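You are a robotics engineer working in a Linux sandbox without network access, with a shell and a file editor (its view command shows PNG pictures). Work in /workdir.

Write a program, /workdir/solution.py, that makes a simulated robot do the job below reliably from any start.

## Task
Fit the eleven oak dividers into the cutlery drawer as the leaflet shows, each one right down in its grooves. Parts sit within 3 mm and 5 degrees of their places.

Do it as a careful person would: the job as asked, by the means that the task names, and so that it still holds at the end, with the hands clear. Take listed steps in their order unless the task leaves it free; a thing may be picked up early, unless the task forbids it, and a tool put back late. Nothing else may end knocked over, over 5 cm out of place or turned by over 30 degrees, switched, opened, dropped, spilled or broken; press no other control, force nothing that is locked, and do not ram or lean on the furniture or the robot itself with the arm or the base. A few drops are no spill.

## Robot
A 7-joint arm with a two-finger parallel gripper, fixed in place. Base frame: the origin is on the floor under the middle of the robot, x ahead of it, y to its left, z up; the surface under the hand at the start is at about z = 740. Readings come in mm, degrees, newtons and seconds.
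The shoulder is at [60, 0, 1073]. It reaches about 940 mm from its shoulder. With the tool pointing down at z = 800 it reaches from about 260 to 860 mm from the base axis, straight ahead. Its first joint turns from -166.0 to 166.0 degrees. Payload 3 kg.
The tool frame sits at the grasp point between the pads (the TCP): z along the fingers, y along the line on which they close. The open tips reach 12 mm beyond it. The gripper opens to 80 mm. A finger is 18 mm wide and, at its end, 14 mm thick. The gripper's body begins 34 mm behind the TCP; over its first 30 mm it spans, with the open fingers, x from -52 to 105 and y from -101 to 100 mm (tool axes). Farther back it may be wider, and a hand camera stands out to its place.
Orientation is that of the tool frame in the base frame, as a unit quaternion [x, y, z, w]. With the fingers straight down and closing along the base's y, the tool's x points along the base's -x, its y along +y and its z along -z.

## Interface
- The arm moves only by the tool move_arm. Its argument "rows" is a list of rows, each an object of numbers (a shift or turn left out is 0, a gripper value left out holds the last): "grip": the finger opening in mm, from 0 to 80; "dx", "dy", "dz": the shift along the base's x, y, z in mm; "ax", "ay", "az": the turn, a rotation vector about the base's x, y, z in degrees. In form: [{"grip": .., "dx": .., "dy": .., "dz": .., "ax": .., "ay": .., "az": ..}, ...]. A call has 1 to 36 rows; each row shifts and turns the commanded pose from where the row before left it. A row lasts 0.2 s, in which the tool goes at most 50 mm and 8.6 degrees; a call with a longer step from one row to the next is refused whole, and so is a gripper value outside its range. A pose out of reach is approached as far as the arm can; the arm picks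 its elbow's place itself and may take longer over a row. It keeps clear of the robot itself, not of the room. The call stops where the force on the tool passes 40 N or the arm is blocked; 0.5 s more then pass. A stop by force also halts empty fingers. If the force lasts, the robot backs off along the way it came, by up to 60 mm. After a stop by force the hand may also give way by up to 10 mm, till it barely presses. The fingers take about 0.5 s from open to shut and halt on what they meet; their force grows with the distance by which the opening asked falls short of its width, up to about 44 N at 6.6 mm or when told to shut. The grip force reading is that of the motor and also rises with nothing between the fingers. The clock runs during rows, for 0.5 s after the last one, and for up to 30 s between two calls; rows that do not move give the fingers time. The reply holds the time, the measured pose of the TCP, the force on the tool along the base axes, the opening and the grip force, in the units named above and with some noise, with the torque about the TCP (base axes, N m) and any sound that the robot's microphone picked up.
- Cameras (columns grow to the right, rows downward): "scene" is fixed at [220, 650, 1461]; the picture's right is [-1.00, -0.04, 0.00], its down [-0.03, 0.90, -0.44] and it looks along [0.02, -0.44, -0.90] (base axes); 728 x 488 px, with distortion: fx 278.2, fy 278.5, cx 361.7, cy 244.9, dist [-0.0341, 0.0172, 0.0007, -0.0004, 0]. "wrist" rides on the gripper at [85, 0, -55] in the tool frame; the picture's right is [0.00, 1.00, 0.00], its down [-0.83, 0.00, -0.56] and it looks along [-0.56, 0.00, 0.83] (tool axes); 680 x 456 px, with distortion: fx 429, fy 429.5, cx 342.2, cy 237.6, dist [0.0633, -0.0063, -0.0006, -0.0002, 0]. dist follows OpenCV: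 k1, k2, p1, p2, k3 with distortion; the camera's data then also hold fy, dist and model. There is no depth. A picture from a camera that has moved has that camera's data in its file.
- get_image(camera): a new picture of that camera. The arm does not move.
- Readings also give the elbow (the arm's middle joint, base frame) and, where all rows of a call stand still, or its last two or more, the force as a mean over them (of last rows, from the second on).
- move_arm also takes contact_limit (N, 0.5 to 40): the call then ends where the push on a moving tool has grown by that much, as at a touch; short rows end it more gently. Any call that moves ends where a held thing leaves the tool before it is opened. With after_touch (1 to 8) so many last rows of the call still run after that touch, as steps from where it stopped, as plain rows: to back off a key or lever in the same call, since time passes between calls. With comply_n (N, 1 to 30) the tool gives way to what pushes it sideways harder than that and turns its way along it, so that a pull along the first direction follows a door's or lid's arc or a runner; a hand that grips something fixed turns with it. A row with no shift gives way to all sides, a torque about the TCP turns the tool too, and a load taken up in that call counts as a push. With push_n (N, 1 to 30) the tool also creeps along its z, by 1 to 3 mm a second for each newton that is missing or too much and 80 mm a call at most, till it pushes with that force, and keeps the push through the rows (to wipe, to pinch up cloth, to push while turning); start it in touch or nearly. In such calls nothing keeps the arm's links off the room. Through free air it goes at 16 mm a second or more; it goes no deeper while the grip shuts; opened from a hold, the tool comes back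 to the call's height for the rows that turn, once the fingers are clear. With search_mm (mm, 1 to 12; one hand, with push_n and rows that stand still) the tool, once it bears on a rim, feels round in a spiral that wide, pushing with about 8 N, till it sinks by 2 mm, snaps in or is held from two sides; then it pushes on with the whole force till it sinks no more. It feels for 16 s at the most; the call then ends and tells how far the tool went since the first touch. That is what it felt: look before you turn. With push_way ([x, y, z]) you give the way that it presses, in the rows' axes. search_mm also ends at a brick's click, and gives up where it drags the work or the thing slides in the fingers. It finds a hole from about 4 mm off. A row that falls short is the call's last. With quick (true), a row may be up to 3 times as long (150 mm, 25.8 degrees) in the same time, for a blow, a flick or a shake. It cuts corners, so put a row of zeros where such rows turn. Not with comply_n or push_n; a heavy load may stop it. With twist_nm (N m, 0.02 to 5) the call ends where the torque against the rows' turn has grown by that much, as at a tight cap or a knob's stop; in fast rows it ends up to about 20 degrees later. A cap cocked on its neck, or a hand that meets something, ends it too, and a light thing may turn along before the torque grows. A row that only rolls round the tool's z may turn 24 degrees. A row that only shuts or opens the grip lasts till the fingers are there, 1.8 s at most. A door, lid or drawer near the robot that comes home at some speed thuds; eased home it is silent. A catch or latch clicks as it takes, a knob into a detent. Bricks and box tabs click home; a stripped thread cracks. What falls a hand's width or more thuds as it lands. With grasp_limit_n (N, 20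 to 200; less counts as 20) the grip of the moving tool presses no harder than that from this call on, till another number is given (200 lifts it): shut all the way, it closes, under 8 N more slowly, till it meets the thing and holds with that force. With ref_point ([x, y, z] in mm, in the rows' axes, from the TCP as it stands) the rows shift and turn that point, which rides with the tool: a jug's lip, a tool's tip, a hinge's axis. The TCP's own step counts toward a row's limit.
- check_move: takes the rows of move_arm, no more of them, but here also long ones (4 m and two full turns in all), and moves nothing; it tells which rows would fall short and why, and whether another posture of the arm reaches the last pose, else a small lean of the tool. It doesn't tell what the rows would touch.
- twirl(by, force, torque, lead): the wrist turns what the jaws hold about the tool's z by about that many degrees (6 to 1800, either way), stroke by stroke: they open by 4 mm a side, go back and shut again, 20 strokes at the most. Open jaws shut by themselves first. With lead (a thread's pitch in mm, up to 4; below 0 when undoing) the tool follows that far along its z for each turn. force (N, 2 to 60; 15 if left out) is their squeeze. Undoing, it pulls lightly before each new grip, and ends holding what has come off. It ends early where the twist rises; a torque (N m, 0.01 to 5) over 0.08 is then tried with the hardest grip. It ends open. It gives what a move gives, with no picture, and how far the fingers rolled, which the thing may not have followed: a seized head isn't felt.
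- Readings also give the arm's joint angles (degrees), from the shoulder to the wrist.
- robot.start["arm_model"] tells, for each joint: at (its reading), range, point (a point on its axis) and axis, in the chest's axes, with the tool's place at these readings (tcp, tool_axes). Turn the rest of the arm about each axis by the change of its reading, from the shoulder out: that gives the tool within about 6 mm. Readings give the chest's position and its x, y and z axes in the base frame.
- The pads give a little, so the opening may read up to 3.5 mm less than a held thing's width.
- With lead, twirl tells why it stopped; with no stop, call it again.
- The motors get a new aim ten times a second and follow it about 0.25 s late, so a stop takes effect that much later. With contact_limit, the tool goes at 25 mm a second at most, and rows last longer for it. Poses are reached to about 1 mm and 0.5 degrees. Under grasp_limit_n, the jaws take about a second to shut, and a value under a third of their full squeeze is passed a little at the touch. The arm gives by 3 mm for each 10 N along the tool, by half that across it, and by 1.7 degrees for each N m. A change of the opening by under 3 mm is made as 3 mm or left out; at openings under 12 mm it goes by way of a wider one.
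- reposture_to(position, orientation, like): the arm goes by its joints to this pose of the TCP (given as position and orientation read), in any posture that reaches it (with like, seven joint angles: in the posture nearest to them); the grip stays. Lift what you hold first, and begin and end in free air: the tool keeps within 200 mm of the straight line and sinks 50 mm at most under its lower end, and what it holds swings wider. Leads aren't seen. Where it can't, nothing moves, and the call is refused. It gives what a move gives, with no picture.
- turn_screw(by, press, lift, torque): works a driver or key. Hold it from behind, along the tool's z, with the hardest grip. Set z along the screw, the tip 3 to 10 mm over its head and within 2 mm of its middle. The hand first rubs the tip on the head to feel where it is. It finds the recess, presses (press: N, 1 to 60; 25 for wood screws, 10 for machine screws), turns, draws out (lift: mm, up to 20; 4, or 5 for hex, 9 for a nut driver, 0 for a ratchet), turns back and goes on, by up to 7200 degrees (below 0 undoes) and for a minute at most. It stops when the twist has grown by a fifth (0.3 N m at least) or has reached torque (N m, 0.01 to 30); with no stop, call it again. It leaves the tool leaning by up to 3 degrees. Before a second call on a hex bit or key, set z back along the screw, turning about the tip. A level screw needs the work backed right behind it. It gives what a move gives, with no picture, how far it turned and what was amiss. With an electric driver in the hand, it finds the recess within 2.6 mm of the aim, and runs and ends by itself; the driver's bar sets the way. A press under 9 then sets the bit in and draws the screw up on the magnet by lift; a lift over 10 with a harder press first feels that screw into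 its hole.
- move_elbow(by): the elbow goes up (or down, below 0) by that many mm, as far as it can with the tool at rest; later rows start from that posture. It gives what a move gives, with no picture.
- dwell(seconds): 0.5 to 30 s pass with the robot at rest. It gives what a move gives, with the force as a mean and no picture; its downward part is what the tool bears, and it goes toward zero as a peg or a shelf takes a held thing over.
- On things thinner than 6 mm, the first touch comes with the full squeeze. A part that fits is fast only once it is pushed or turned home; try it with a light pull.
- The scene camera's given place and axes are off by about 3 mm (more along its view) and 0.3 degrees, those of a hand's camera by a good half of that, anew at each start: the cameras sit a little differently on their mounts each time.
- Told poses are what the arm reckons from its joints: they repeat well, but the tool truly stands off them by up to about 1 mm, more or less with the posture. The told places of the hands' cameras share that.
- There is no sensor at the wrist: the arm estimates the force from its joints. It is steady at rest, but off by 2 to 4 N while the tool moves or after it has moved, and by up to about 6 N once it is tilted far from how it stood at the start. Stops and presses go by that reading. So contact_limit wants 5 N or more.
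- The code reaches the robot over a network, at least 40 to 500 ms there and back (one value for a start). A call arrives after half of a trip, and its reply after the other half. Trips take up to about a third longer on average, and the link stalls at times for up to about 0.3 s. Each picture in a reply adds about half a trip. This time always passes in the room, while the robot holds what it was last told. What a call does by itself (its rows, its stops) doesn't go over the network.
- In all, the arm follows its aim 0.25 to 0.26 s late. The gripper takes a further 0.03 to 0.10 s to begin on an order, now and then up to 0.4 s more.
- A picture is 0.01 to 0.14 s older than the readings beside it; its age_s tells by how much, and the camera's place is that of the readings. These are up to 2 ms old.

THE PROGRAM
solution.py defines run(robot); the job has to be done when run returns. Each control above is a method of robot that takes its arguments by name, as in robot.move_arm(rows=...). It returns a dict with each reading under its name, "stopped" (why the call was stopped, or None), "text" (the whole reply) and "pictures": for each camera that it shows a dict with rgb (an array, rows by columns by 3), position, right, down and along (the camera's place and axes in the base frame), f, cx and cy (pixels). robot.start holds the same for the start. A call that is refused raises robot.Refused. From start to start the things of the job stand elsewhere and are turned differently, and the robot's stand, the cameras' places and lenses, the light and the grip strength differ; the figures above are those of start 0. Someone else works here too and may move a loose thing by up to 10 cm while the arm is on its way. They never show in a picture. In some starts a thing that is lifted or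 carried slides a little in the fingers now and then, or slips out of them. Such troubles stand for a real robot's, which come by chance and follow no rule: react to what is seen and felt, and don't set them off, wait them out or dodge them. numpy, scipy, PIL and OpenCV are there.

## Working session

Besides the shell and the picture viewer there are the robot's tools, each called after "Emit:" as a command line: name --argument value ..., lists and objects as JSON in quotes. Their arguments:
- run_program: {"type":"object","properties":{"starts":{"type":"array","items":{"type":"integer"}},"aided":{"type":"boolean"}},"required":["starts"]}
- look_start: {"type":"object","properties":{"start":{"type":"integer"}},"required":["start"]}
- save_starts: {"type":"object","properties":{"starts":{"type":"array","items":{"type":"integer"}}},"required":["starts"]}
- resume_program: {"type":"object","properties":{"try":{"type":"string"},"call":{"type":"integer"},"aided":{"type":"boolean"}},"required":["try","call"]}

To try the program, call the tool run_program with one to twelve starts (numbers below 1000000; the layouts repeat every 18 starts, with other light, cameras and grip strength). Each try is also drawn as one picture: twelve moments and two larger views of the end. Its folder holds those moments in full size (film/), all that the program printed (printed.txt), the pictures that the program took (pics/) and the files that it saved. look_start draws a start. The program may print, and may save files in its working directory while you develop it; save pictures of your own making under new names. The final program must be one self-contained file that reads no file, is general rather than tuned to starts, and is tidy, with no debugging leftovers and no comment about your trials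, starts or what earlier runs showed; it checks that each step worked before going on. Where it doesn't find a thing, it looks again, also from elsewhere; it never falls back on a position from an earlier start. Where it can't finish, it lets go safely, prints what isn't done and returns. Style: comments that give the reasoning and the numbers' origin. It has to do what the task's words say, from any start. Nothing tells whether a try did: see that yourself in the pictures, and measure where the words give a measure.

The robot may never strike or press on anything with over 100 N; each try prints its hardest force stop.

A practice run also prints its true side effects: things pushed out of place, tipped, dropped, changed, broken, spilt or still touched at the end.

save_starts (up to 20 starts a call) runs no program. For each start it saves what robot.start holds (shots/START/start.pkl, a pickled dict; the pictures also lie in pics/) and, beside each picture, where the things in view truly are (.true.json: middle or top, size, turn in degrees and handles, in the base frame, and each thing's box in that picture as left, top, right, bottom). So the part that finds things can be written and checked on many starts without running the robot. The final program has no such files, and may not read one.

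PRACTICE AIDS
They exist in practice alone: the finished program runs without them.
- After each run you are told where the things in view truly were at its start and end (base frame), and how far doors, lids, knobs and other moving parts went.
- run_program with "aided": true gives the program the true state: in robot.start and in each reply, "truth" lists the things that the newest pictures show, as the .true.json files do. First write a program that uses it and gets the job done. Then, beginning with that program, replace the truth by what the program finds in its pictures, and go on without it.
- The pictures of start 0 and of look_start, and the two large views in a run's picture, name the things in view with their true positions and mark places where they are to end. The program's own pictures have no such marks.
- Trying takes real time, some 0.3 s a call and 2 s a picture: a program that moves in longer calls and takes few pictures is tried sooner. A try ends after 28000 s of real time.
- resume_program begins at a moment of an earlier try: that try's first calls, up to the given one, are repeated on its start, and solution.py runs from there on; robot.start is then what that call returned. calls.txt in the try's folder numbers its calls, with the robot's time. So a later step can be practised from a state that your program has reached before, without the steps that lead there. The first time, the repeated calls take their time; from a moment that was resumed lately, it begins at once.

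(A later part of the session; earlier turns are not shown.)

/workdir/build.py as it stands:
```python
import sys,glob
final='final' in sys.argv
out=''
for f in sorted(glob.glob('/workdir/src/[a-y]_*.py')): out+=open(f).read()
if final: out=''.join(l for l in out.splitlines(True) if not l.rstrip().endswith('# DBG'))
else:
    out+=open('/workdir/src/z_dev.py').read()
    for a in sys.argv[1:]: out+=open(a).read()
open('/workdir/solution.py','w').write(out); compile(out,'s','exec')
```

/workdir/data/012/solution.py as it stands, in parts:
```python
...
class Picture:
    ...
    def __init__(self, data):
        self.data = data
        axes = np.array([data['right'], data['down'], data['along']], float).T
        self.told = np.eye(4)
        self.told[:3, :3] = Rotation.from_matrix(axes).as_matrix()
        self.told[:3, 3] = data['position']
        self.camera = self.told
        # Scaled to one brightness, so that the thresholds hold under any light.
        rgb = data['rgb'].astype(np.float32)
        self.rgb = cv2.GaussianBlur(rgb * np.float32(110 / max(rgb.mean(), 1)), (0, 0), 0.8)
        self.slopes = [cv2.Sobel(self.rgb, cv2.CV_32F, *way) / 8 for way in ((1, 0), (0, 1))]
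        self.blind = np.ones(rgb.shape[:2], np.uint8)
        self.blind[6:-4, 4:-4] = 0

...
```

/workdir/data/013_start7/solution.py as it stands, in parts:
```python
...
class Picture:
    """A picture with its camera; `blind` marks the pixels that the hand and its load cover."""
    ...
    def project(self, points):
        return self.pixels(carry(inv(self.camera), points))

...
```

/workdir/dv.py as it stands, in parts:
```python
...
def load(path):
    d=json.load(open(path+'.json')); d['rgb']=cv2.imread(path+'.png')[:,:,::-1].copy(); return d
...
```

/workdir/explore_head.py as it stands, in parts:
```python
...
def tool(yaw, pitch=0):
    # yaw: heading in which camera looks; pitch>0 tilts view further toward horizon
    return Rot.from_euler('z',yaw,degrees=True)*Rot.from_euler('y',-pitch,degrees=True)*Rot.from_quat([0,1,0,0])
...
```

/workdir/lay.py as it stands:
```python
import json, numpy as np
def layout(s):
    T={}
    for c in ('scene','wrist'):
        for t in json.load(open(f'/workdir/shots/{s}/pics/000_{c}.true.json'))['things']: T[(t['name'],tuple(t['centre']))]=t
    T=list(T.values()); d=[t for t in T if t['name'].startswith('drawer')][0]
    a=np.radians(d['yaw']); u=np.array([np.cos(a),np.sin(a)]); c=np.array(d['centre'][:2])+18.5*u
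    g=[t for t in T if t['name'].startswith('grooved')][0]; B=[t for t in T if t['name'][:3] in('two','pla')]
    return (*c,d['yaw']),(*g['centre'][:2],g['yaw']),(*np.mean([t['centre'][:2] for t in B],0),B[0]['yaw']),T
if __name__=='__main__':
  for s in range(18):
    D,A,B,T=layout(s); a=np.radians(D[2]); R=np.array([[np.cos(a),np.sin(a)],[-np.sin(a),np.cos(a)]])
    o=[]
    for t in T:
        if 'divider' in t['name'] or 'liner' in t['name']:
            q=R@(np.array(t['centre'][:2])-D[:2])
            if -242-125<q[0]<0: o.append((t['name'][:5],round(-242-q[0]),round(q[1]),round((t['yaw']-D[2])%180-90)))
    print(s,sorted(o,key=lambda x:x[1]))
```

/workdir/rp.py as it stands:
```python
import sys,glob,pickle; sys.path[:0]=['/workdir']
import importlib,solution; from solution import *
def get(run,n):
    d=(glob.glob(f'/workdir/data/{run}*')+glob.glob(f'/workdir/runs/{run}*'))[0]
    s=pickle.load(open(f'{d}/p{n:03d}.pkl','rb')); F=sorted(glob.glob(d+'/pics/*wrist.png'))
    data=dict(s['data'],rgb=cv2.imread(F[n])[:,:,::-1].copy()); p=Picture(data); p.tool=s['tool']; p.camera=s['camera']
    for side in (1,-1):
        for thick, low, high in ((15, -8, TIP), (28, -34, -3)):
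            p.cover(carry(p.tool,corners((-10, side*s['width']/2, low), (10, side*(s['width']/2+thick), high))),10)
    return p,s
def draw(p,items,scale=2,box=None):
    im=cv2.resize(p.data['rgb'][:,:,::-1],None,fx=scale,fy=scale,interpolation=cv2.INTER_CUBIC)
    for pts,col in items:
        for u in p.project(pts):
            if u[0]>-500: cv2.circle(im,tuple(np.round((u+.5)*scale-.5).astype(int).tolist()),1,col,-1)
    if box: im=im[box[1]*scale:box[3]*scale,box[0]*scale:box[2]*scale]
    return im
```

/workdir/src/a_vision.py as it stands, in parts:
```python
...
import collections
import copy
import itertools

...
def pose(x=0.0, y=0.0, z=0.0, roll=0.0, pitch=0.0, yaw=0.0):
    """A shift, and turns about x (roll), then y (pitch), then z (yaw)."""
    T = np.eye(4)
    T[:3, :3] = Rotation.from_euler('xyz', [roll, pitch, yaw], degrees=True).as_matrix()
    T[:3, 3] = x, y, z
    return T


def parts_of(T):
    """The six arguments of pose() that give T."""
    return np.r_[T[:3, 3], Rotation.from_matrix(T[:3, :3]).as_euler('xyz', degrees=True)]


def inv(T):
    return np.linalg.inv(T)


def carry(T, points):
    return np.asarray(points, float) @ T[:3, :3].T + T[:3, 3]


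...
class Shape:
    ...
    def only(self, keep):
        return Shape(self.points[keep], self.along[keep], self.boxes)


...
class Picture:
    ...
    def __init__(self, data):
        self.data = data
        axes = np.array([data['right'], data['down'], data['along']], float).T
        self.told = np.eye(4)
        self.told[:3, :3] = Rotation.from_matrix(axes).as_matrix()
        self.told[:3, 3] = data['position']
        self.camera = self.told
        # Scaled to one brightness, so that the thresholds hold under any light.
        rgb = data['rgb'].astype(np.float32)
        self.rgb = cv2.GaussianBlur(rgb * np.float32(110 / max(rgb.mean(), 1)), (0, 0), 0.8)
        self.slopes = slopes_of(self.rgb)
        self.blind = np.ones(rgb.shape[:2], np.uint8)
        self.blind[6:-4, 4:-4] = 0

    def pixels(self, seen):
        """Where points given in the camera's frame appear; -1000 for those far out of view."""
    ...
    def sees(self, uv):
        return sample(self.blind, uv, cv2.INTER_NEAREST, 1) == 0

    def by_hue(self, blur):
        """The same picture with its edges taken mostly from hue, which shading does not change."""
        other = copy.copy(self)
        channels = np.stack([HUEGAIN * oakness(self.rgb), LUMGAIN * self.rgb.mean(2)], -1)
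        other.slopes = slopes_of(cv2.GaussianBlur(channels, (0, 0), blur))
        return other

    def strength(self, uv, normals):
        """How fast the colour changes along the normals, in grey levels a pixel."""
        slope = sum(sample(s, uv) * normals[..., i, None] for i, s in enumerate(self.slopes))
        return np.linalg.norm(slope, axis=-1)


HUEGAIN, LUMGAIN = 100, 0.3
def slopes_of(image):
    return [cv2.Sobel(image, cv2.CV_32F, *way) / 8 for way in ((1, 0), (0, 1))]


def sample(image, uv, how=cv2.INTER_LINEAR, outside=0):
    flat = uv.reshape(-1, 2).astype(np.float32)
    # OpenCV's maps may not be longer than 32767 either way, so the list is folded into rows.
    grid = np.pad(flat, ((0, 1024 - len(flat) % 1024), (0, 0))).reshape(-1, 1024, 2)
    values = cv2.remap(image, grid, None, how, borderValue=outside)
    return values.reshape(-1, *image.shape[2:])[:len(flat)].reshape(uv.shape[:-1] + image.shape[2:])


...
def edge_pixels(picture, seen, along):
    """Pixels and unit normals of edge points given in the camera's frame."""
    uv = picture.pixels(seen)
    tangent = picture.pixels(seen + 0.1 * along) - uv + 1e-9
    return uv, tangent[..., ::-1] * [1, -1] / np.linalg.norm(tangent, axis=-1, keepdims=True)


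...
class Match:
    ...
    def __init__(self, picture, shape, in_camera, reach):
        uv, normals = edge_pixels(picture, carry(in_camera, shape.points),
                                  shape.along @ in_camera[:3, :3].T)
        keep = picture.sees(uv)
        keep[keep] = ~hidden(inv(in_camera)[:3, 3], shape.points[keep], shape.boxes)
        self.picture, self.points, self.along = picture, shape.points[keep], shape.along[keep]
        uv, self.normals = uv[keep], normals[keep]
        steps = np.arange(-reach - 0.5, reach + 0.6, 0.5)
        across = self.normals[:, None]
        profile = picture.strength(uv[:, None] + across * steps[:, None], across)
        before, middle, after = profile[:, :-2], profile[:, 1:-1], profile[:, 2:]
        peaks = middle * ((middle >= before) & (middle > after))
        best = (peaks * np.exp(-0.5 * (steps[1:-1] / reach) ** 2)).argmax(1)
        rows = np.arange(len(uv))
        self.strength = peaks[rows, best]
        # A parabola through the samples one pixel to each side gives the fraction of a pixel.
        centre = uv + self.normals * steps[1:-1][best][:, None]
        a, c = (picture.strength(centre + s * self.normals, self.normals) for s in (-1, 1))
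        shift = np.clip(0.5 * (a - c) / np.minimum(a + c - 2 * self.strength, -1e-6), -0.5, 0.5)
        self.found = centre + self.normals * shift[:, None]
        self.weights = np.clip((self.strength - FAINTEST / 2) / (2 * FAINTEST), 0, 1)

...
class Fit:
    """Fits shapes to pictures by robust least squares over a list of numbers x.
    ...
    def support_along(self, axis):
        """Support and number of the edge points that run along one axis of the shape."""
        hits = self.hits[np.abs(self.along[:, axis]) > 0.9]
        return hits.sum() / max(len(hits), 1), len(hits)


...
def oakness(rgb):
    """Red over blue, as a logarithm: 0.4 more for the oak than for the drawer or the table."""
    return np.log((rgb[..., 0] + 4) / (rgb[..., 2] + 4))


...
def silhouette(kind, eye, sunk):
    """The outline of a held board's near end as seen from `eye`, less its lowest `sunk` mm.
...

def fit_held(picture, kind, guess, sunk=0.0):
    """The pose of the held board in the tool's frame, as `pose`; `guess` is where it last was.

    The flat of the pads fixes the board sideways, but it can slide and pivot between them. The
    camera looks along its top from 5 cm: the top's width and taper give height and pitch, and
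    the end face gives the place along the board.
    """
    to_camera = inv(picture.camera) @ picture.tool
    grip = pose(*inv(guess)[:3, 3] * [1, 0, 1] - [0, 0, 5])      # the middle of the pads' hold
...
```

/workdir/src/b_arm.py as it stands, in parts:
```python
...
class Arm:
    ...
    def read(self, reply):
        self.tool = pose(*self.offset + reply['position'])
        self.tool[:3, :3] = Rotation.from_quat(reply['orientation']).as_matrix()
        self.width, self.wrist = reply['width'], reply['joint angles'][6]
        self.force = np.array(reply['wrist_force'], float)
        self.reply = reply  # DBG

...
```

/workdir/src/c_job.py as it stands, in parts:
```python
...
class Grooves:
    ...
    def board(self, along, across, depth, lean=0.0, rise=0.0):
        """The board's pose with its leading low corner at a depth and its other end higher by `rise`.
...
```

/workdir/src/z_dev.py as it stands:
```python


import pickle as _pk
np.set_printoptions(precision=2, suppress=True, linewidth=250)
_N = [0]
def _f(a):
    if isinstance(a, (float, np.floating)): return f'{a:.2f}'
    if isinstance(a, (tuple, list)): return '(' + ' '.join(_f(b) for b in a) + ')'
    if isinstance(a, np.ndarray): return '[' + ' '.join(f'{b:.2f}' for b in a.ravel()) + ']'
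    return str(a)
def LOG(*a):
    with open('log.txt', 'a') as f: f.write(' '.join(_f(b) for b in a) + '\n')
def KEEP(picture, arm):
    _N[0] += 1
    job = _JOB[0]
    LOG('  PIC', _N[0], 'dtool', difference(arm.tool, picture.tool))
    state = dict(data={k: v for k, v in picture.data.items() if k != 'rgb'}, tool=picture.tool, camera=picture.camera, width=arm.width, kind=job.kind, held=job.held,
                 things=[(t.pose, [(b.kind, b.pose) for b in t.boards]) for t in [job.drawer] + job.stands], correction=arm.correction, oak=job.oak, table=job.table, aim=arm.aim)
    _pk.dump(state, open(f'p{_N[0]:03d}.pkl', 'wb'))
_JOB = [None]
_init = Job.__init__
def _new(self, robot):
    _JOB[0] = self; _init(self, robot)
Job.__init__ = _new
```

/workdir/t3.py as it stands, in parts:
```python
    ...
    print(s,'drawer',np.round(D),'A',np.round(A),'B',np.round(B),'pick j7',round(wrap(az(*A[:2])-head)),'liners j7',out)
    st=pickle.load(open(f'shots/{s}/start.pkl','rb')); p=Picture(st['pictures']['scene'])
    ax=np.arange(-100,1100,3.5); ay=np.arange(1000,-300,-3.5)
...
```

View /workdir/v/p.jpg

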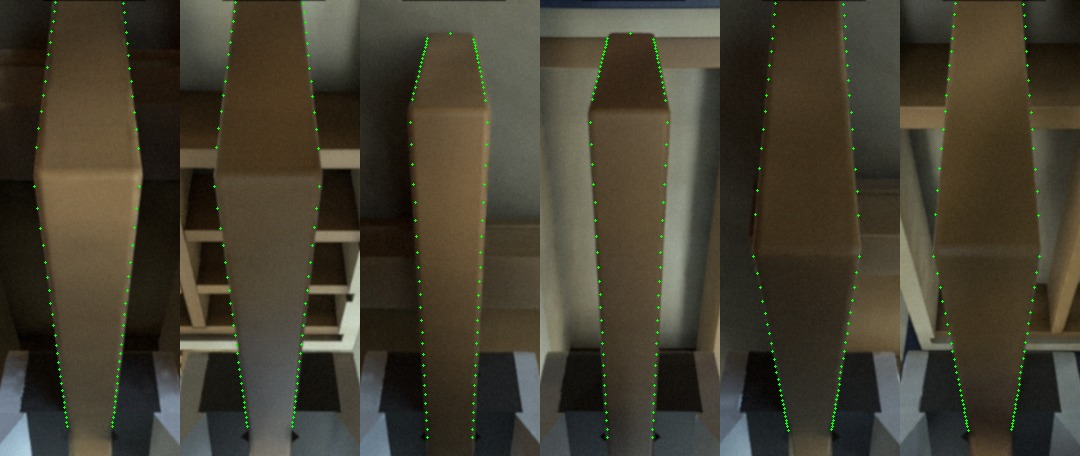

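```bash
cd /workdir && ls data/013_start3/pics | tail -5; ls data/013_start3/film | tail -8; ls runs | tail; python - <<'E'
import json,pickle,glob
f=sorted(glob.glob('data/013_start3/**/*.true.json',recursive=True))
print(f[-3:])
if f:
    for t in json.load(open(f[-1]))['things']: print(t)
s=pickle.load(open('shots/0/start.pkl','rb'))
print(s.keys()); print(s['arm_model'])
for t in json.load(open('shots/0/pics/000_scene.true.json'))['things']: print({k:v for k,v in t.items() if k!='box'})
E
python -c "import cv2; print(cv2.__version__, hasattr(cv2,'createLineSegmentDetector'))"
```

```text
062_wrist.png
078_wrist.json
078_wrist.png
083_wrist.json
083_wrist.png
04_53s.png
05_64s.png
06_82s.png
07_93s.png
08_104s.png
09_110s.png
10_128s.png
11_135s.png
008_start8
008_start9
009_start7
010_start7
011_start7
012_start7
013_start15
013_start3
013_start7
013_start9
[]
dict_keys(['stopped', 'text', 'time_s', 'position', 'orientation', 'wrist_force', 'moment', 'width', 'grasp_force', 'joint angles', 'elbow', 'chest position', 'chest axes', 'pictures', 'arm_model'])
{'at': [19.47, -24.74, 2.05, 149.32, 1.05, 55.45, 20.7], 'range': [[-164.0, 164.0], [-99.0, 99.0], [-164.0, 164.0], [6.0, 174.0], [-164.0, 164.0], [-33.0, 179.0], [-209.0, 119.0]], 'point': [[60.0, 0.0, 0.0], [60.0, 0.0, 0.0], [-64.7, -44.1, 287.0], [4.9, -16.3, 321.5], [343.8, 113.6, 171.4], [343.8, 113.6, 171.4], [426.1, 144.7, 64.4]], 'axis': [[0.0, 0.0, 1.0], [-0.3334, 0.9428, 0.0], [-0.3946, -0.1395, 0.9082], [-0.3637, 0.9314, -0.0149], [0.7699, 0.2916, -0.5677], [-0.3541, 0.9352, 0.0001], [-0.0007, -0.0001, -1.0]], 'slides': [False, False, False, False, False, False, False], 'tcp': [426.0, 144.7, -35.6], 'tool_axes': [[-1.0, -0.0007, 0.0007], [-0.0007, 1.0, -0.0001], [-0.0007, -0.0001, -1.0]]}
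{'name': 'drawer carcass', 'centre': [451.0, 436.0, 792.0], 'size': [484.0, 276.0, 105.0], 'yaw': -43.0, 'tilt': 0, 'foot_top_z': [740.0, 845.0]}
{'name': 'end liner', 'centre': [167.0, 725.0, 771.0], 'size': [221.0, 12.0, 50.0], 'yaw': 46.0, 'tilt': 0, 'foot_top_z': [746.0, 796.0]}
{'name': 'end liner', 'centre': [238.0, 656.0, 771.0], 'size': [221.0, 12.0, 50.0], 'yaw': 46.0, 'tilt': 0, 'foot_top_z': [746.0, 796.0]}
{'name': 'grooved divider', 'centre': [191.0, 702.0, 771.0], 'size': [221.0, 12.0, 50.0], 'yaw': 46.0, 'tilt': 0, 'foot_top_z': [746.0, 796.0]}
{'name': 'three-slot divider', 'centre': [143.0, 748.0, 771.0], 'size': [221.0, 10.0, 50.0], 'yaw': 46.0, 'tilt': 0, 'foot_top_z': [746.0, 796.0]}
{'name': 'three-slot divider', 'centre': [214.0, 679.0, 771.0], 'size': [221.0, 10.0, 50.0], 'yaw': 46.0, 'tilt': 0, 'foot_top_z': [746.0, 796.0]}
{'name': 'two-slot divider', 'centre': [611.0, 137.0, 771.0], 'size': [163.0, 10.0, 50.0], 'yaw': 63.0, 'tilt': 0, 'foot_top_z': [746.0, 796.0]}
{'name': 'two-slot divider', 'centre': [669.0, 106.0, 771.0], 'size': [163.0, 10.0, 50.0], 'yaw': 63.0, 'tilt': 0, 'foot_top_z': [746.0, 796.0]}
{'name': 'two-slot divider', 'centre': [728.0, 76.0, 771.0], 'size': [163.0, 10.0, 50.0], 'yaw': 63.0, 'tilt': 0, 'foot_top_z': [746.0, 796.0]}
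{'name': 'plain divider', 'centre': [640.0, 121.0, 771.0], 'size': [230.0, 10.0, 50.0], 'yaw': 63.0, 'tilt': 0, 'foot_top_z': [746.0, 796.0]}
{'name': 'plain divider', 'centre': [699.0, 91.0, 771.0], 'size': [230.0, 10.0, 50.0], 'yaw': 63.0, 'tilt': 0, 'foot_top_z': [746.0, 796.0]}
{'name': 'plain divider', 'centre': [757.0, 61.0, 771.0], 'size': [230.0, 10.0, 50.0], 'yaw': 63.0, 'tilt': 0, 'foot_top_z': [746.0, 796.0]}
{'name': 'slotted stand', 'centre': [684.0, 99.0, 749.0], 'size': [193.0, 132.0, 18.0], 'yaw': -27.0, 'tilt': 0, 'foot_top_z': [740.0, 758.0]}
4.12.0 True
```

```bash
cd /workdir && mkdir -p old && cp -r src old/src_013 && python - <<'E'
s=open('src/a_vision.py').read()
a=s.index('    def by_hue(self, blur):'); b=s.index('    def strength(self')
s=s[:a]+s[b:]
s=s.replace('''HUEGAIN, LUMGAIN = 100, 0.3
def slopes_of(image):
    return [cv2.Sobel(image, cv2.CV_32F, *way) / 8 for way in ((1, 0), (0, 1))]


''','')
s=s.replace("self.slopes = slopes_of(self.rgb)","self.slopes = [cv2.Sobel(self.rgb, cv2.CV_32F, *way) / 8 for way in ((1, 0), (0, 1))]")
s=s.replace("import copy\n","")
a=s.index('def fit_held(')
s=s[:a]+'''def span(reach, step):
    return np.arange(-reach, reach + 0.01, step)


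def poses_from(*ranges):
    """pose() of every combination of six lists of arguments, and those arguments."""
    rows = np.array(list(itertools.product(*ranges)), float)
    poses = np.tile(np.eye(4), (len(rows), 1, 1))
    poses[:, :3, 3] = rows[:, :3]
    poses[:, :3, :3] = Rotation.from_euler('xyz', rows[:, 3:], degrees=True).as_matrix()
    return poses, rows


def shape_pixels(picture, shape, poses):
    """edge_pixels of a shape at each of many poses in the base frame."""
    seen = inv(picture.camera) @ poses
    turn = seen[:, :3, :3].transpose(0, 2, 1)
    return edge_pixels(picture, shape.points @ turn + seen[:, None, :3, 3], shape.along @ turn)


def fit_held(picture, kind, guess, sunk=0.0):
    """The pose of the held board in the tool's frame, as `pose`; `guess` is where it last was.

    The flat of the pads fixes the board sideways, but it can slide and pivot between them. The
    camera looks along its top from 5 cm: the top's width and taper give height and pitch, and
    the end face gives the place along the board. That takes a pale ground behind the board.
    `sunk` mm down in its grooves only its pivoting is told, which is how a caught board yields.
    """
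    to_camera = inv(picture.camera) @ picture.tool
    grip = pose(*inv(guess)[:3, 3] * [1, 0, 1] - [0, 0, 5])      # the middle of the pads' hold
    hue = oakness(picture.rgb)

    def outline_at(T):
        return silhouette(kind, inv(to_camera @ T)[:3, 3], sunk)

    def best(T, width, *ranges):
        """Of T moved about the grip, the pose that has oak inside its outline and none outside."""
        moves, rows = poses_from(*ranges, [0])
        poses, shape = T @ grip @ moves @ inv(grip), outline_at(T)
        shape = shape.only((np.arange(len(shape.points)) % 3 == 0) | (np.abs(shape.along[:, 1]) > 0.9))
        uv, normals = shape_pixels(picture, shape, picture.tool @ poses)
        outward = normals * width * np.sign(T[0, 0])
        blurred = cv2.GaussianBlur(hue, (0, 0), width / 2)
        step = sample(blurred, uv - outward) - sample(blurred, uv + outward)
        seen = picture.sees(uv)
        # Capped, so that one glaring edge cannot outweigh the rest; nearer poses win a tie.
        score = (np.clip(step, -0.1, CAP) * seen).sum(1) / np.maximum(seen.sum(1), seen.shape[1] / 2)
        return poses[(score - 0.0005 * np.linalg.norm(rows, axis=1)).argmax()]

    if sunk:
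        T, loose = best(guess, 2.5, [0], span(1, 0.25), [0], span(2, 2), span(18, 0.5)), 0.2
    else:
        T, loose = best(guess, 5, span(12, 1.5), [0], span(10, 2), [0], span(20, 2)), 3
        T = best(T, 2.5, span(2, 0.5), span(0.6, 0.3), span(2, 1), [0], span(2, 1))

    def place(x):
        return T @ grip @ pose(*x) @ inv(grip)

    fit = Fit([(picture, outline_at(T))], lambda x: [to_camera @ place(x)],
              (loose, 1, loose, 1, 3, 0.5), (3, 3, 2, 2, 2))
    fit.pose = place(fit.x)
    return fit
CAP=0.3
'''
open('src/a_vision.py','w').write(s)
E
python build.py && cat > th.py <<'E'
from rp import *
import time
np.set_printoptions(precision=1,suppress=True,linewidth=200)
def states(run):
    d=(glob.glob(f'/workdir/data/{run}*')+glob.glob(f'/workdir/runs/{run}*'))[0]
    return {int(f[-7:-4]):pickle.load(open(f,'rb')) for f in sorted(glob.glob(d+'/p*.pkl'))}
def rel(a,b):
    g=pose(*inv(a)[:3,3]*[1,0,1]); e=np.sign(a[0,0]); return parts_of(inv(g)@inv(a)@b@g)*[e,e,1,e,e,1]
if __name__=='__main__':
  rng=np.random.default_rng(0)
  for run in sys.argv[2:]:
    for n,s in states(run).items():
        if not s['kind']: continue
        p,s=get(run,n); h=s['held']; t=time.time()
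        low=carry(p.tool@h,(0,0,-50))[2]; sunk=max(0,s['things'][0][0][2,3]-low+5)
        if sunk>45 or (sunk>0)!=(sys.argv[1]=='s'): continue
        f=fit_held(p,s['kind'],h,sunk); t=time.time()-t
        g=pose(*inv(h)[:3,3]*[1,0,1]); bad=[]
        for k in range(4):
            d=rng.uniform(-1,1,3)*([0.5,0.5,10] if sunk else [8,7,12])
            f2=fit_held(p,s['kind'],f.pose@g@pose(d[0],0,d[1],pitch=d[2])@inv(g),sunk); bad.append(np.abs(rel(f.pose,f2.pose)).max())
        print(run[-2:],n,s['kind'][:5],rel(h,f.pose),np.array([f.support_along(i)[0] for i in range(3)]),round(max(bad),1))
E
python th.py h 013_start15 013_start3 013_start9
```

```text
15 13 end l [ 0.1 -0.2  0.3  0.8 -0.1  0. ] [1. 1. 1.] 0.0
15 17 end l [-0.5 -0.1 -0.4  0.1 -3.6  0. ] [1.  0.7 1. ] 0.0
15 21 groov [ 0.1 -0.1 -0.   0.7 -0.2  0. ] [1. 1. 1.] 0.0
15 26 three [-0.3 -0.2  0.4  0.7 -0.3  0.1] [1. 1. 1.] 0.0
15 31 three [-0.5 -0.2  0.5  0.8 -0.2  0. ] [1. 1. 1.] 0.0
15 38 two-s [-1.3 -0.1  0.3 -0.4 -0.9  0.2] [0.9 0.  0.9] 0.2
15 43 two-s [-1.4 -0.1 -2.2 -0.1 -2.4 -0. ] [0.8 0.  0.9] 0.0
15 48 two-s [ 0.8  0.7  1.4  0.5  2.7 -0.7] [0.5 0.  0.9] 3.9
15 52 plain [-0.1 -0.2 -0.1  0.7 -0.1  0.1] [1. 1. 1.] 7.5
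15 57 plain [ 0.5 -0.1  3.4 -0.  -0.1  0. ] [1. 1. 1.] 9.4
15 62 plain [10.2  0.8  9.3 -0.2 15.6 -0.4] [0.3 0.  0.3] 6.0
15 63 plain [-1.1 -0.3 -2.2  0.3 -2.   0.3] [0.9 0.  0.9] 3.3
15 64 plain [11.7  0.5 12.6 -0.1 16.2 -0.2] [0.3 0.  0.4] 1.9
15 65 plain [-1.  -0.7 -1.8  0.3 -2.   0.6] [0.7 0.  0.9] 2.3
15 66 plain [-1.1 -0.2 -4.9  0.3 -2.1  0.2] [0.4 0.  0.9] 3.8
t3 15 end l [-0.9  0.4 -6.5 -0.2 -2.5  0.2] [0.8 1.  0.6] 7.0
t9 15 end l [-0.2  0.  -0.1 -0.2 -0.2  0.1] [1. 1. 1.] 0.0
t9 19 end l [-0.3 -0.   0.3  0.4 -0.1  0.2] [1. 1. 1.] 7.5
t9 23 groov [-0.2 -0.   0.3  0.6 -0.1  0.1] [1. 1. 1.] 0.0
t9 28 three [-0.2  0.1  0.9  0.6 -0.1  0.1] [0.8 1.  1. ] 0.0
t9 30 three [ 0.1 -0.1  1.3 -0.3  1.8  0. ] [0.9 1.  1. ] 0.0
t9 35 three [ 0.2 -0.   1.5  0.4  0.1  0.1] [1. 1. 1.] 0.0
t9 40 two-s [0.2 0.1 1.7 0.5 1.  0. ] [0.8 0.  0.8] 4.2
t9 44 two-s [ 0.4  0.2  2.6 -0.1  1.7  0.1] [0.9 0.  0.7] 0.2
t9 48 two-s [-1.3  0.1  9.7  0.6  0.8 -0. ] [0.  0.  0.8] 8.0
t9 52 plain [ 6.   0.  -0.7  0.8 -0.9  0.2] [0.9 0.  0.2] 1.6
t9 57 plain [-0.3 -0.   0.3  0.5  0.3  0.2] [1. 0. 1.] 0.0
t9 62 plain [-0.6 -0.4  0.5  0.1  0.7  0.4] [0.9 0.  1. ] 2.7
t9 63 plain [-0.8 -0.   0.7  1.1  0.6  0.1] [0.9 0.  0.9] 2.5
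```

```bash
cd /workdir && python - <<'E'
from th import *
top=[];bot=[]
for run,n in (('013_start15',52),('013_start15',57),('013_start9',19),('013_start9',52),('013_start9',57),('013_start3',15),('013_start3',16),('013_start9',62)):
    p,s=get(run,n)
    h=oakness(p.rgb)[:,250:430]
    top.append(p.data['rgb'][:,250:430,::-1]); bot.append(cv2.applyColorMap(np.clip((h+0.1)*180,0,255).astype(np.uint8),cv2.COLORMAP_TURBO))
    print(run,n,s['oak'])
cv2.imwrite('v/p.jpg',np.vstack([np.hstack(top),np.hstack(bot)]),[1,90])
E
```

```text
013_start15 52 0.3242871
013_start15 57 0.3242871
013_start9 19 0.5634276
013_start9 52 0.5634276
013_start9 57 0.5634276
013_start3 15 0.524024
013_start3 16 0.524024
013_start9 62 0.5634276
```

View /workdir/v/p.jpg

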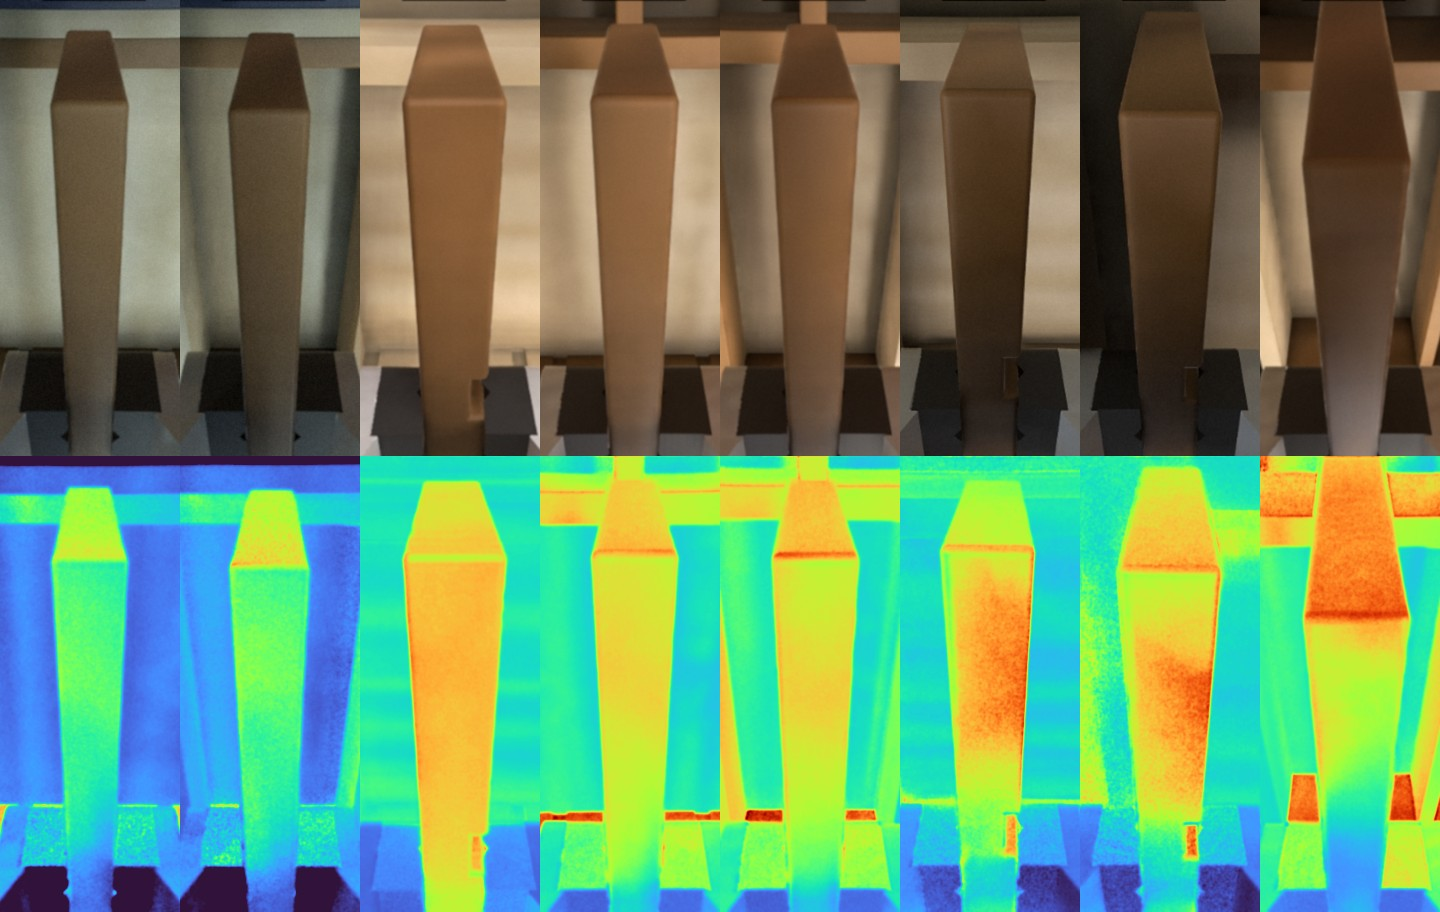

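```bash
cd /workdir && python - <<'E'
s=open('src/a_vision.py').read()
s=s.replace("""        T, loose = best(guess, 5, span(12, 1.5), [0], span(10, 2), [0], span(20, 2)), 3
        T = best(T, 2.5, span(2, 0.5), span(0.6, 0.3), span(2, 1), [0], span(2, 1))
""","""        T, loose = best(guess, 3.5, span(12, 1.5), [0], span(10, 2), [0], span(20, 2)), 3
        for _ in range(2):
            T = best(T, 2, span(2, 0.5), span(0.3, 0.3), span(3, 1), [0], span(3, 1))
""").replace("CAP=0.3","CAP=0.6").replace("0.0005 *","0.0003 *")
open('src/a_vision.py','w').write(s)
E
python build.py; python th.py h 013_start15 013_start3 013_start9 | grep -v "two-s"; python th.py s 013_start15 013_start3 013_start9
```

```text
15 13 end l [ 0.1 -0.2  0.3  0.8 -0.1  0. ] [1. 1. 1.] 0.0
15 17 end l [-0.5 -0.1 -0.5  0.1 -3.6  0. ] [1.  0.7 1. ] 0.0
15 21 groov [ 0.1 -0.1 -0.   0.7 -0.2  0. ] [1. 1. 1.] 0.0
15 26 three [-0.3 -0.2  0.4  0.7 -0.3  0.1] [1. 1. 1.] 0.0
15 31 three [-0.5 -0.2  0.5  0.8 -0.2  0. ] [1. 1. 1.] 0.0
15 52 plain [ 6.5 -0.2  2.7 -1.1  3.3  0. ] [0.9 1.  0.1] 3.3
15 57 plain [10.5 -0.5  7.8  0.2  6.8  0.7] [0.6 0.  1. ] 5.2
15 62 plain [-0.9 -0.5 -1.5  0.4 -1.7  0.4] [0.7 0.  0.9] 0.7
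15 63 plain [-1.1 -0.3 -2.1  0.3 -1.9  0.3] [0.9 0.  0.9] 0.1
15 64 plain [-0.8 -0.5 -1.6  0.4 -1.6  0.4] [0.9 0.  0.9] 0.2
15 65 plain [-1.1  0.2 -2.7  0.3 -2.1 -0.2] [0.8 0.  0.9] 0.9
15 66 plain [-0.7 -0.5 -0.9  0.3 -1.2  0.4] [0.6 0.  0.9] 0.6
t3 15 end l [ 7.5  0.7 -4.2  0.1 -0.3  0. ] [0.8 0.  0. ] 7.3
t9 15 end l [ 6.6  0.  -0.3 -0.3 -0.6  0.1] [0.9 0.  0.1] 0.3
t9 19 end l [-0.3 -0.   0.3  0.4 -0.1  0.2] [1. 1. 1.] 7.6
t9 23 groov [-0.2 -0.   0.3  0.6 -0.1  0.1] [1. 1. 1.] 0.0
t9 28 three [-0.2  0.1  0.9  0.6 -0.1  0.1] [0.8 1.  1. ] 0.0
t9 30 three [ 0.1 -0.1  1.3 -0.3  1.8  0. ] [0.9 1.  1. ] 0.0
t9 35 three [ 0.2 -0.   1.5  0.4  0.1  0.1] [1. 1. 1.] 0.0
t9 52 plain [ 6.8  0.   0.  -0.2 -0.1  0.2] [0.9 0.  0.3] 6.6
t9 57 plain [-0.3 -0.   0.3  0.5  0.3  0.2] [1. 0. 1.] 0.0
t9 62 plain [-0.6 -0.4  0.5  0.1  0.7  0.4] [0.9 0.  1. ] 0.2
t9 63 plain [-0.7 -0.1 -0.2 -0.1  0.7  0.3] [0.4 0.  0.9] 2.6
15 14 end l [ 0.1 -0.3 -0.1  1.6  2.9  0. ] [1.  0.  0.5] 2.5
15 18 end l [ 0.1  0.1 -0.   0.5  0.8 -0. ] [0.9 0.  0.9] 0.4
15 22 groov [ 0.   0.  -0.1 -1.   1.8  0.2] [1.  0.  0.6] 0.5
15 27 three [ 0.   0.1 -0.  -1.5  0.   0.1] [1.  0.  0.8] 0.6
15 32 three [ 0.1  0.1  0.  -1.1  0.   0.1] [0.9 0.  0.9] 0.6
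15 39 two-s [ 0.6 -0.1  0.   0.6  0.1 -0.1] [1.  0.  0.9] 0.6
15 44 two-s [ 0.7 -0.1 -0.   0.9  0.1 -0. ] [1.  0.  0.7] 0.7
15 49 two-s [ 0.6 -0.8 -0.1  1.1  6.2  0.5] [0.6 0.  0.8] 2.3
15 53 plain [-0.1 -0.   0.  -0.2  0.2  0. ] [1. 0. 1.] 0.6
15 58 plain [-0.1  0.   0.   0.3  0.1 -0. ] [1. 0. 1.] 0.4
t3 16 end l [-0.8  0.8  0.   1.7 -9.9 -0.8] [0.7 0.  0.6] 2.9
t9 16 end l [ 0.1 -0.1 -0.   0.4 -0.3  0. ] [1.  0.  0.8] 0.4
t9 20 end l [-0.1  0.   0.   0.2 -0.4 -0. ] [1.  0.  0.9] 0.5
t9 24 groov [-0.1 -0.   0.  -0.  -0.2  0.1] [1.  0.  0.9] 0.5
t9 29 three [0.  0.1 0.1 0.2 2.7 0.1] [1.  0.  0.8] 0.5
t9 31 three [ 0.  -0.1  0.1  0.5 -0.4 -0.1] [1.  0.  0.9] 0.4
t9 36 three [ 0.   0.   0.   0.3 -0.1  0. ] [1.  0.  0.9] 0.4
t9 41 two-s [-0.3 -0.1 -0.   0.1  1.4  0.2] [1.  0.  0.9] 0.5
t9 45 two-s [ 0.  -0.1 -0.   1.1  1.   0.1] [1.  0.  0.9] 2.6
t9 49 two-s [ 0.3  0.   0.   1.4 -1.1 -0.3] [0.5 0.  0.5] 7.9
t9 53 plain [-0.1 -0.   0.1  0.4  0.   0. ] [1. 0. 1.] 0.6
t9 58 plain [-0.2 -0.  -0.  -0.1  0.7 -0. ] [1.  0.  0.9] 0.3
t9 64 plain [-0.   0.3  0.1  0.   0.5 -0.1] [1.  0.  0.8] 0.5
```

```bash
cd /workdir && python - <<'E'
s=open('src/a_vision.py').read()
s=s.replace('''    """Pixels and unit normals of edge points given in the camera's frame."""
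    uv = picture.pixels(seen)
    tangent = picture.pixels(seen + 0.1 * along) - uv + 1e-9
    return uv, tangent[..., ::-1] * [1, -1] / np.linalg.norm(tangent, axis=-1, keepdims=True)
''','''    """Pixels, unit normals and pixels per mm of edge points given in the camera's frame."""
    uv = picture.pixels(seen)
    tangent = 10 * (picture.pixels(seen + 0.1 * along) - uv) + 1e-9
    scale = np.linalg.norm(tangent, axis=-1)
    return uv, tangent[..., ::-1] * [1, -1] / scale[..., None], scale
''')
s=s.replace('''        uv, normals = edge_pixels(picture, carry(in_camera, shape.points),
                                  shape.along @ in_camera[:3, :3].T)''','''        uv, normals, _ = edge_pixels(picture, carry(in_camera, shape.points),
                                     shape.along @ in_camera[:3, :3].T)''')
a=s.index("        shape = shape.only((np.arange(len(shape.points)) % 3 == 0)"); b=s.index("    if sunk:\n        T, loose")
s=s[:a]+'''        uv, normals, scale = shape_pixels(picture, shape.only(slice(0, None, 2)), picture.tool @ poses)
        outward = normals * width * np.sign(T[0, 0])
        blurred = cv2.GaussianBlur(hue, (0, 0), width / 2)
        step = sample(blurred, uv - outward) - sample(blurred, uv + outward)
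        # Capped, so that one glaring edge cannot outweigh the rest; nearer poses win a tie.
        score = (np.clip(step, -0.1, CAP) * scale * picture.sees(uv)).sum(1)
        return poses[(score - 0.1 * np.linalg.norm(rows, axis=1)).argmax()]

'''+s[b:]
s=s.replace("CAP=0.6","CAP=0.4")
open('src/a_vision.py','w').write(s)
E
python build.py; python th.py h 013_start15 013_start3 013_start9 013_start7| grep -v "two-s"
```

```text
15 13 end l [ 0.1 -0.2  0.3  0.8 -0.1  0. ] [1. 1. 1.] 0.0
15 17 end l [-0.5 -0.1 -0.4  0.1 -3.6  0. ] [1.  0.7 1. ] 0.0
15 21 groov [ 0.1 -0.1 -0.   0.7 -0.2  0. ] [1. 1. 1.] 0.0
15 26 three [-0.3 -0.2  0.4  0.7 -0.3  0.1] [1. 1. 1.] 0.0
15 31 three [-0.5 -0.2  0.5  0.8 -0.2  0. ] [1. 1. 1.] 0.0
15 52 plain [-0.1 -0.2 -0.1  0.7 -0.1  0.1] [1. 1. 1.] 0.0
15 57 plain [ 0.5 -0.1  3.4 -0.  -0.1  0. ] [1. 1. 1.] 9.5
15 62 plain [-0.8 -0.5 -1.3  0.3 -1.5  0.5] [0.7 0.  0.9] 0.2
15 63 plain [-1.1 -0.3 -2.1  0.3 -1.9  0.3] [0.9 0.  0.9] 0.2
15 64 plain [-0.8 -0.5 -1.6  0.4 -1.6  0.4] [0.9 0.  0.9] 0.2
15 65 plain [-1.1 -0.7 -2.   0.3 -2.1  0.6] [0.7 0.  0.9] 0.2
15 66 plain [-1.1 -0.3 -1.9  0.4 -2.1  0.2] [0.6 0.  0.9] 0.5
t3 15 end l [ 0.5  0.6 -3.5 -0.4  0.6  0.2] [0.9 1.  0.8] 4.1
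t9 15 end l [-0.2  0.  -0.  -0.2 -0.2  0.1] [1. 1. 1.] 0.0
t9 19 end l [-0.3 -0.   0.3  0.4 -0.1  0.2] [1. 1. 1.] 0.1
t9 23 groov [-0.2 -0.   0.3  0.6 -0.1  0.1] [1. 1. 1.] 0.0
t9 28 three [-0.1  0.1 -0.4  0.2 -1.6  0.1] [1.  1.  0.6] 1.6
t9 30 three [ 0.1 -0.1  1.3 -0.3  1.8  0. ] [0.9 1.  1. ] 0.0
t9 35 three [ 0.2 -0.   1.5  0.4  0.1  0.1] [1. 1. 1.] 0.0
t9 52 plain [-0.9 -0.  -0.2  0.2 -0.4  0.2] [1.  1.  0.9] 0.0
t9 57 plain [-0.3 -0.   0.3  0.5  0.3  0.2] [1. 0. 1.] 0.0
t9 62 plain [-0.6 -0.4  0.5  0.1  0.8  0.4] [0.8 0.  1. ] 0.1
t9 63 plain [-0.8 -0.3 -1.6  0.6 -1.7  0.4] [1.  0.  0.9] 2.1
t7 13 end l [ 0.5  0.2  1.  -0.7  0.  -0.1] [1.  0.4 1. ] 0.0
t7 17 end l [-0.   0.2  0.1  0.  -0.2  0. ] [1. 1. 1.] 0.1
t7 21 groov [ 0.1  0.3  0.7 -0.8 -0.1 -0.1] [1. 1. 1.] 0.0
t7 26 three [-0.1  0.2  0.   0.5 -0.1 -0.1] [1.  1.  0.9] 0.0
t7 31 three [-0.2  0.3  0.8 -0.3  0.1 -0.3] [0.9 1.  1. ] 0.0
t7 51 plain [-0.2  0.2  0.8 -0.4  0.8 -0.1] [1. 0. 1.] 0.0
t7 56 plain [-0.2  0.2  0.1 -0.6  0.2 -0.1] [1. 0. 1.] 0.1
t7 61 plain [ 0.1  0.1  0.9  0.5  1.2 -0.1] [1. 0. 1.] 0.0
```

```bash
cd /workdir && python - <<'E'
s=open('src/a_vision.py').read()
a=s.index("    if sunk:\n        T, loose")
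s=s[:a]+'''    def refined(T, loose):
        def place(x):
            return T @ grip @ pose(*x) @ inv(grip)

        fit = Fit([(picture, outline_at(T))], lambda x: [to_camera @ place(x)],
                  (loose, 1, loose, 1, 3, 0.5), (3, 3, 2, 2, 2))
        fit.pose = place(fit.x)
        return fit

    if sunk:
        starts = [best(guess, 2.5, [0], span(1, 0.25), [0], span(2, 2), span(18, 0.5))]
    else:
        # The outline changes least with the place along the board, so that is tried in three bands.
        starts = [best(guess, 3.5, x + span(3, 1.5), [0], span(10, 2), [0], span(20, 2)) for x in (0, -7.5, 7.5)]
        starts = [best(T, 2, span(2, 0.5), span(0.3, 0.3), span(3, 1), [0], span(3, 1)) for T in starts]
    return max((refined(T, 0.2 if sunk else 3) for T in [guess] + starts), key=lambda fit: fit.hits.sum())
'''
s=s.replace("CAP)","0.4)")
open('src/a_vision.py','w').write(s)
E
python build.py; time python th.py h 013_start15 013_start3 013_start9 | grep -v " 0.0$";  python th.py s 013_start15 013_start3 013_start9 | awk '$NF>0.8'
```

```text
15 13 end l [ 0.1 -0.2  0.3  0.8 -0.1  0. ] [1. 1. 1.] 0.2
15 17 end l [-0.5 -0.1 -0.4  0.1 -3.6  0. ] [1.  0.9 1. ] 0.1
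15 31 three [-0.5 -0.2  0.5  0.8 -0.2  0. ] [1. 1. 1.] 1.1
15 38 two-s [-1.1 -0.1  0.5 -0.4 -0.7  0.1] [0.9 0.  0.9] 0.8
15 43 two-s [-1.5 -0.1 -2.7 -0.1 -2.8  0. ] [0.9 0.  0.9] 0.7
15 48 two-s [ 0.5 -0.2  2.5  0.6  1.6  0. ] [0.9 0.  0.8] 11.3
15 57 plain [ 0.5 -0.1  3.4 -0.  -0.1  0. ] [1. 1. 1.] 0.2
15 62 plain [-0.8 -0.5 -1.3  0.3 -1.5  0.5] [0.7 0.  0.9] 0.3
15 63 plain [-1.1 -0.3 -2.1  0.3 -1.9  0.3] [0.9 0.  0.9] 0.3
15 64 plain [-0.8 -0.5 -1.6  0.4 -1.6  0.4] [0.9 0.  0.9] 0.2
15 65 plain [-1.1 -0.8 -2.3  0.3 -2.3  0.6] [0.8 0.  0.9] 0.3
15 66 plain [-1.2 -0.3 -2.   0.4 -2.2  0.2] [0.6 0.  0.9] 0.6
t3 15 end l [ 0.4  0.5 -3.6 -0.5  0.5  0.2] [0.9 1.  0.8] 4.2
t9 28 three [-0.2  0.1  0.9  0.6 -0.1  0.1] [0.8 1.  1. ] 0.3
t9 30 three [ 0.1 -0.   1.3 -0.3  1.8  0. ] [0.9 1.  1. ] 0.1
t9 35 three [ 0.2 -0.   1.5  0.4  0.1  0.1] [1. 1. 1.] 0.2
t9 40 two-s [0.2 0.1 1.7 0.5 1.  0. ] [0.8 0.  0.8] 1.4
t9 44 two-s [ 0.1  0.1  1.4 -0.6  0.2  0.2] [0.9 1.  0.8] 0.7
t9 48 two-s [-0.6  0.1  1.4  0.2  0.3 -0. ] [0.9 0.  0.9] 11.2
t9 62 plain [-0.6 -0.4  0.5  0.1  0.8  0.4] [0.8 0.  1. ] 0.1
t9 63 plain [-0.8 -0.3 -1.6  0.6 -1.7  0.4] [1.  0.  0.9] 2.2
15 14 end l [ 0.6 -0.3 -0.2  1.1  2.7 -0. ] [0.9 0.  0.6] 1.4
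15 27 three [-0.3  0.1  0.1 -0.5  0.3  0.1] [1.  0.  0.8] 0.9
t3 16 end l [-0.4 -0.5 -0.   0.3 -4.9  0.4] [0.5 0.  1. ] 4.9
t9 29 three [0.  0.1 0.1 0.1 2.7 0.1] [1.  0.  0.8] 2.7
t9 45 two-s [ 0.  -0.1 -0.   1.   1.   0.1] [1.  0.  0.9] 1.7
t9 49 two-s [ 0.7 -0.  -0.1  0.6  1.5  0. ] [1.  0.  0.7] 5.5
real	0m25.596s
user	0m23.951s
sys	0m2.824s
```

```bash
cd /workdir && python - <<'E'
from lay import *
for s in range(18):
    D,A,B,T=layout(s); a=np.radians(D[2]); R=np.array([[np.cos(a),np.sin(a)],[-np.sin(a),np.cos(a)]])
    o=[]
    for t in T:
        if not('divider' in t['name'] or 'liner' in t['name'] or 'drawer' in t['name']):
            q=R@(np.array(t['centre'][:2])-D[:2])
            o.append(f"{t['name'][:7]}({q[0]:.0f},{q[1]:.0f},{(t['yaw']-D[2]+90)%180-90:.0f}){t['size'] if s==0 or 'slot' in t['name'] and t['size'][0]!=193 else ''}")
    qa=R@(np.array(A[:2])-D[:2]); qb=R@(np.array(B[:2])-D[:2]); qr=R@(-np.array(D[:2]))
    print(s,'robot',qr.round(),'A',qa.round(),'B',qb.round(),' '.join(sorted(set(o))))
E
```

```text
0 robot [ -51. -626.] A [-390.   17.] B [382. -88.] slotted(382,-88,16)[193.0, 132.0, 18.0]
1 robot [-170. -590.] A [-415.   61.] B [399. -49.] slotted(399,-49,-32)
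2 robot [ -77. -553.] A [-395.   85.] B [382.  90.] 
3 robot [-231. -497.] A [-396.  114.] B [381.  72.] slotted(-396,114,12)[160.0, 132.0, 18.0]
4 robot [  -8. -509.] A [-416.   -6.] B [361.  21.] slotted(361,21,-6)
5 robot [ -59. -680.] A [-424.  -23.] B [355. -26.] 
6 robot [-130. -520.] A [-388.   24.] B [370.  86.] slotted(-388,24,5)[160.0, 132.0, 18.0]
7 robot [ -76. -576.] A [-399.   65.] B [381. -62.] slotted(-399,65,-21)[160.0, 132.0, 18.0]
8 robot [   5. -567.] A [-412.  -13.] B [362.  86.] slotted(362,86,5)
9 robot [-121. -510.] A [-398.   47.] B [347. 180.] leaflet(-53,323,10) slotted(-398,47,-9)[160.0, 132.0, 18.0]
10 robot [ 57. 660.] A [ 334. -104.] B [-399.  135.] 
11 robot [  14. -527.] A [-389.  156.] B [394.  86.] 
12 robot [ -38. -631.] A [-420.    7.] B [403. -60.] slotted(402,-60,18)
13 robot [  23. -626.] A [-432.  -35.] B [377.  -6.] slotted(377,-6,-21)
14 robot [ 77. 496.] A [392. -19.] B [-424. -115.] 
15 robot [-10. 548.] A [345.   6.] B [-393. -154.] 
16 robot [ -34. -684.] A [-386.   24.] B [393.  52.] 
17 robot [ -45. -624.] A [-408.   28.] B [ 371. -118.] slotted(-408,28,-3)[160.0, 132.0, 18.0]
```

```bash
cd /workdir && python - <<'E'
from lay import *
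import cv2
D,A,B,T=layout(9); print([t for t in T if t['name']=='leaflet'])
from solution import *
import pickle
ims=[]
for s in range(18):
    D,A,B,T=layout(s); st=pickle.load(open(f'shots/{s}/start.pkl','rb')); p=Picture(st['pictures']['scene'])
    W=pose(D[0],D[1],808,yaw=D[2]); far=np.sign((inv(W)@pose())[1,3])*-1
    im=cv2.resize(st['pictures']['scene']['rgb'][:,:,::-1],None,fx=2,fy=2,interpolation=cv2.INTER_CUBIC)
    for y,z,c in ((141,-68,(0,255,0)),(215,197,(0,0,255))):
        uv=p.project(carry(W,[(x,far*y,z) for x in range(-400,401,20)]))*2
        for u in uv: cv2.circle(im,tuple(np.round(u).astype(int).tolist()),2,c,-1)
    c=(p.project(carry(W,[(0,far*200,30)]))[0]*2).astype(int); im=cv2.copyMakeBorder(im,300,300,300,300,0)
    im=im[c[1]+300-190:c[1]+300+150,c[0]+300-190:c[0]+300+190].copy(); cv2.putText(im,str(s),(5,25),0,1,(0,255,255),2); ims.append(cv2.resize(im,(304,272),interpolation=cv2.INTER_AREA))
cv2.imwrite('v/p.jpg',np.vstack([np.hstack(ims[i:i+6]) for i in range(0,18,6)]),[1,88])
E
```

```text
[{'name': 'leaflet', 'centre': [665.0, 507.0, 873.0], 'size': [420.0, 193.0, 265.0], 'yaw': -38.0, 'tilt': 0, 'foot_top_z': [740.0, 1005.0], 'box': [229, 190, 569, 478]}]
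```

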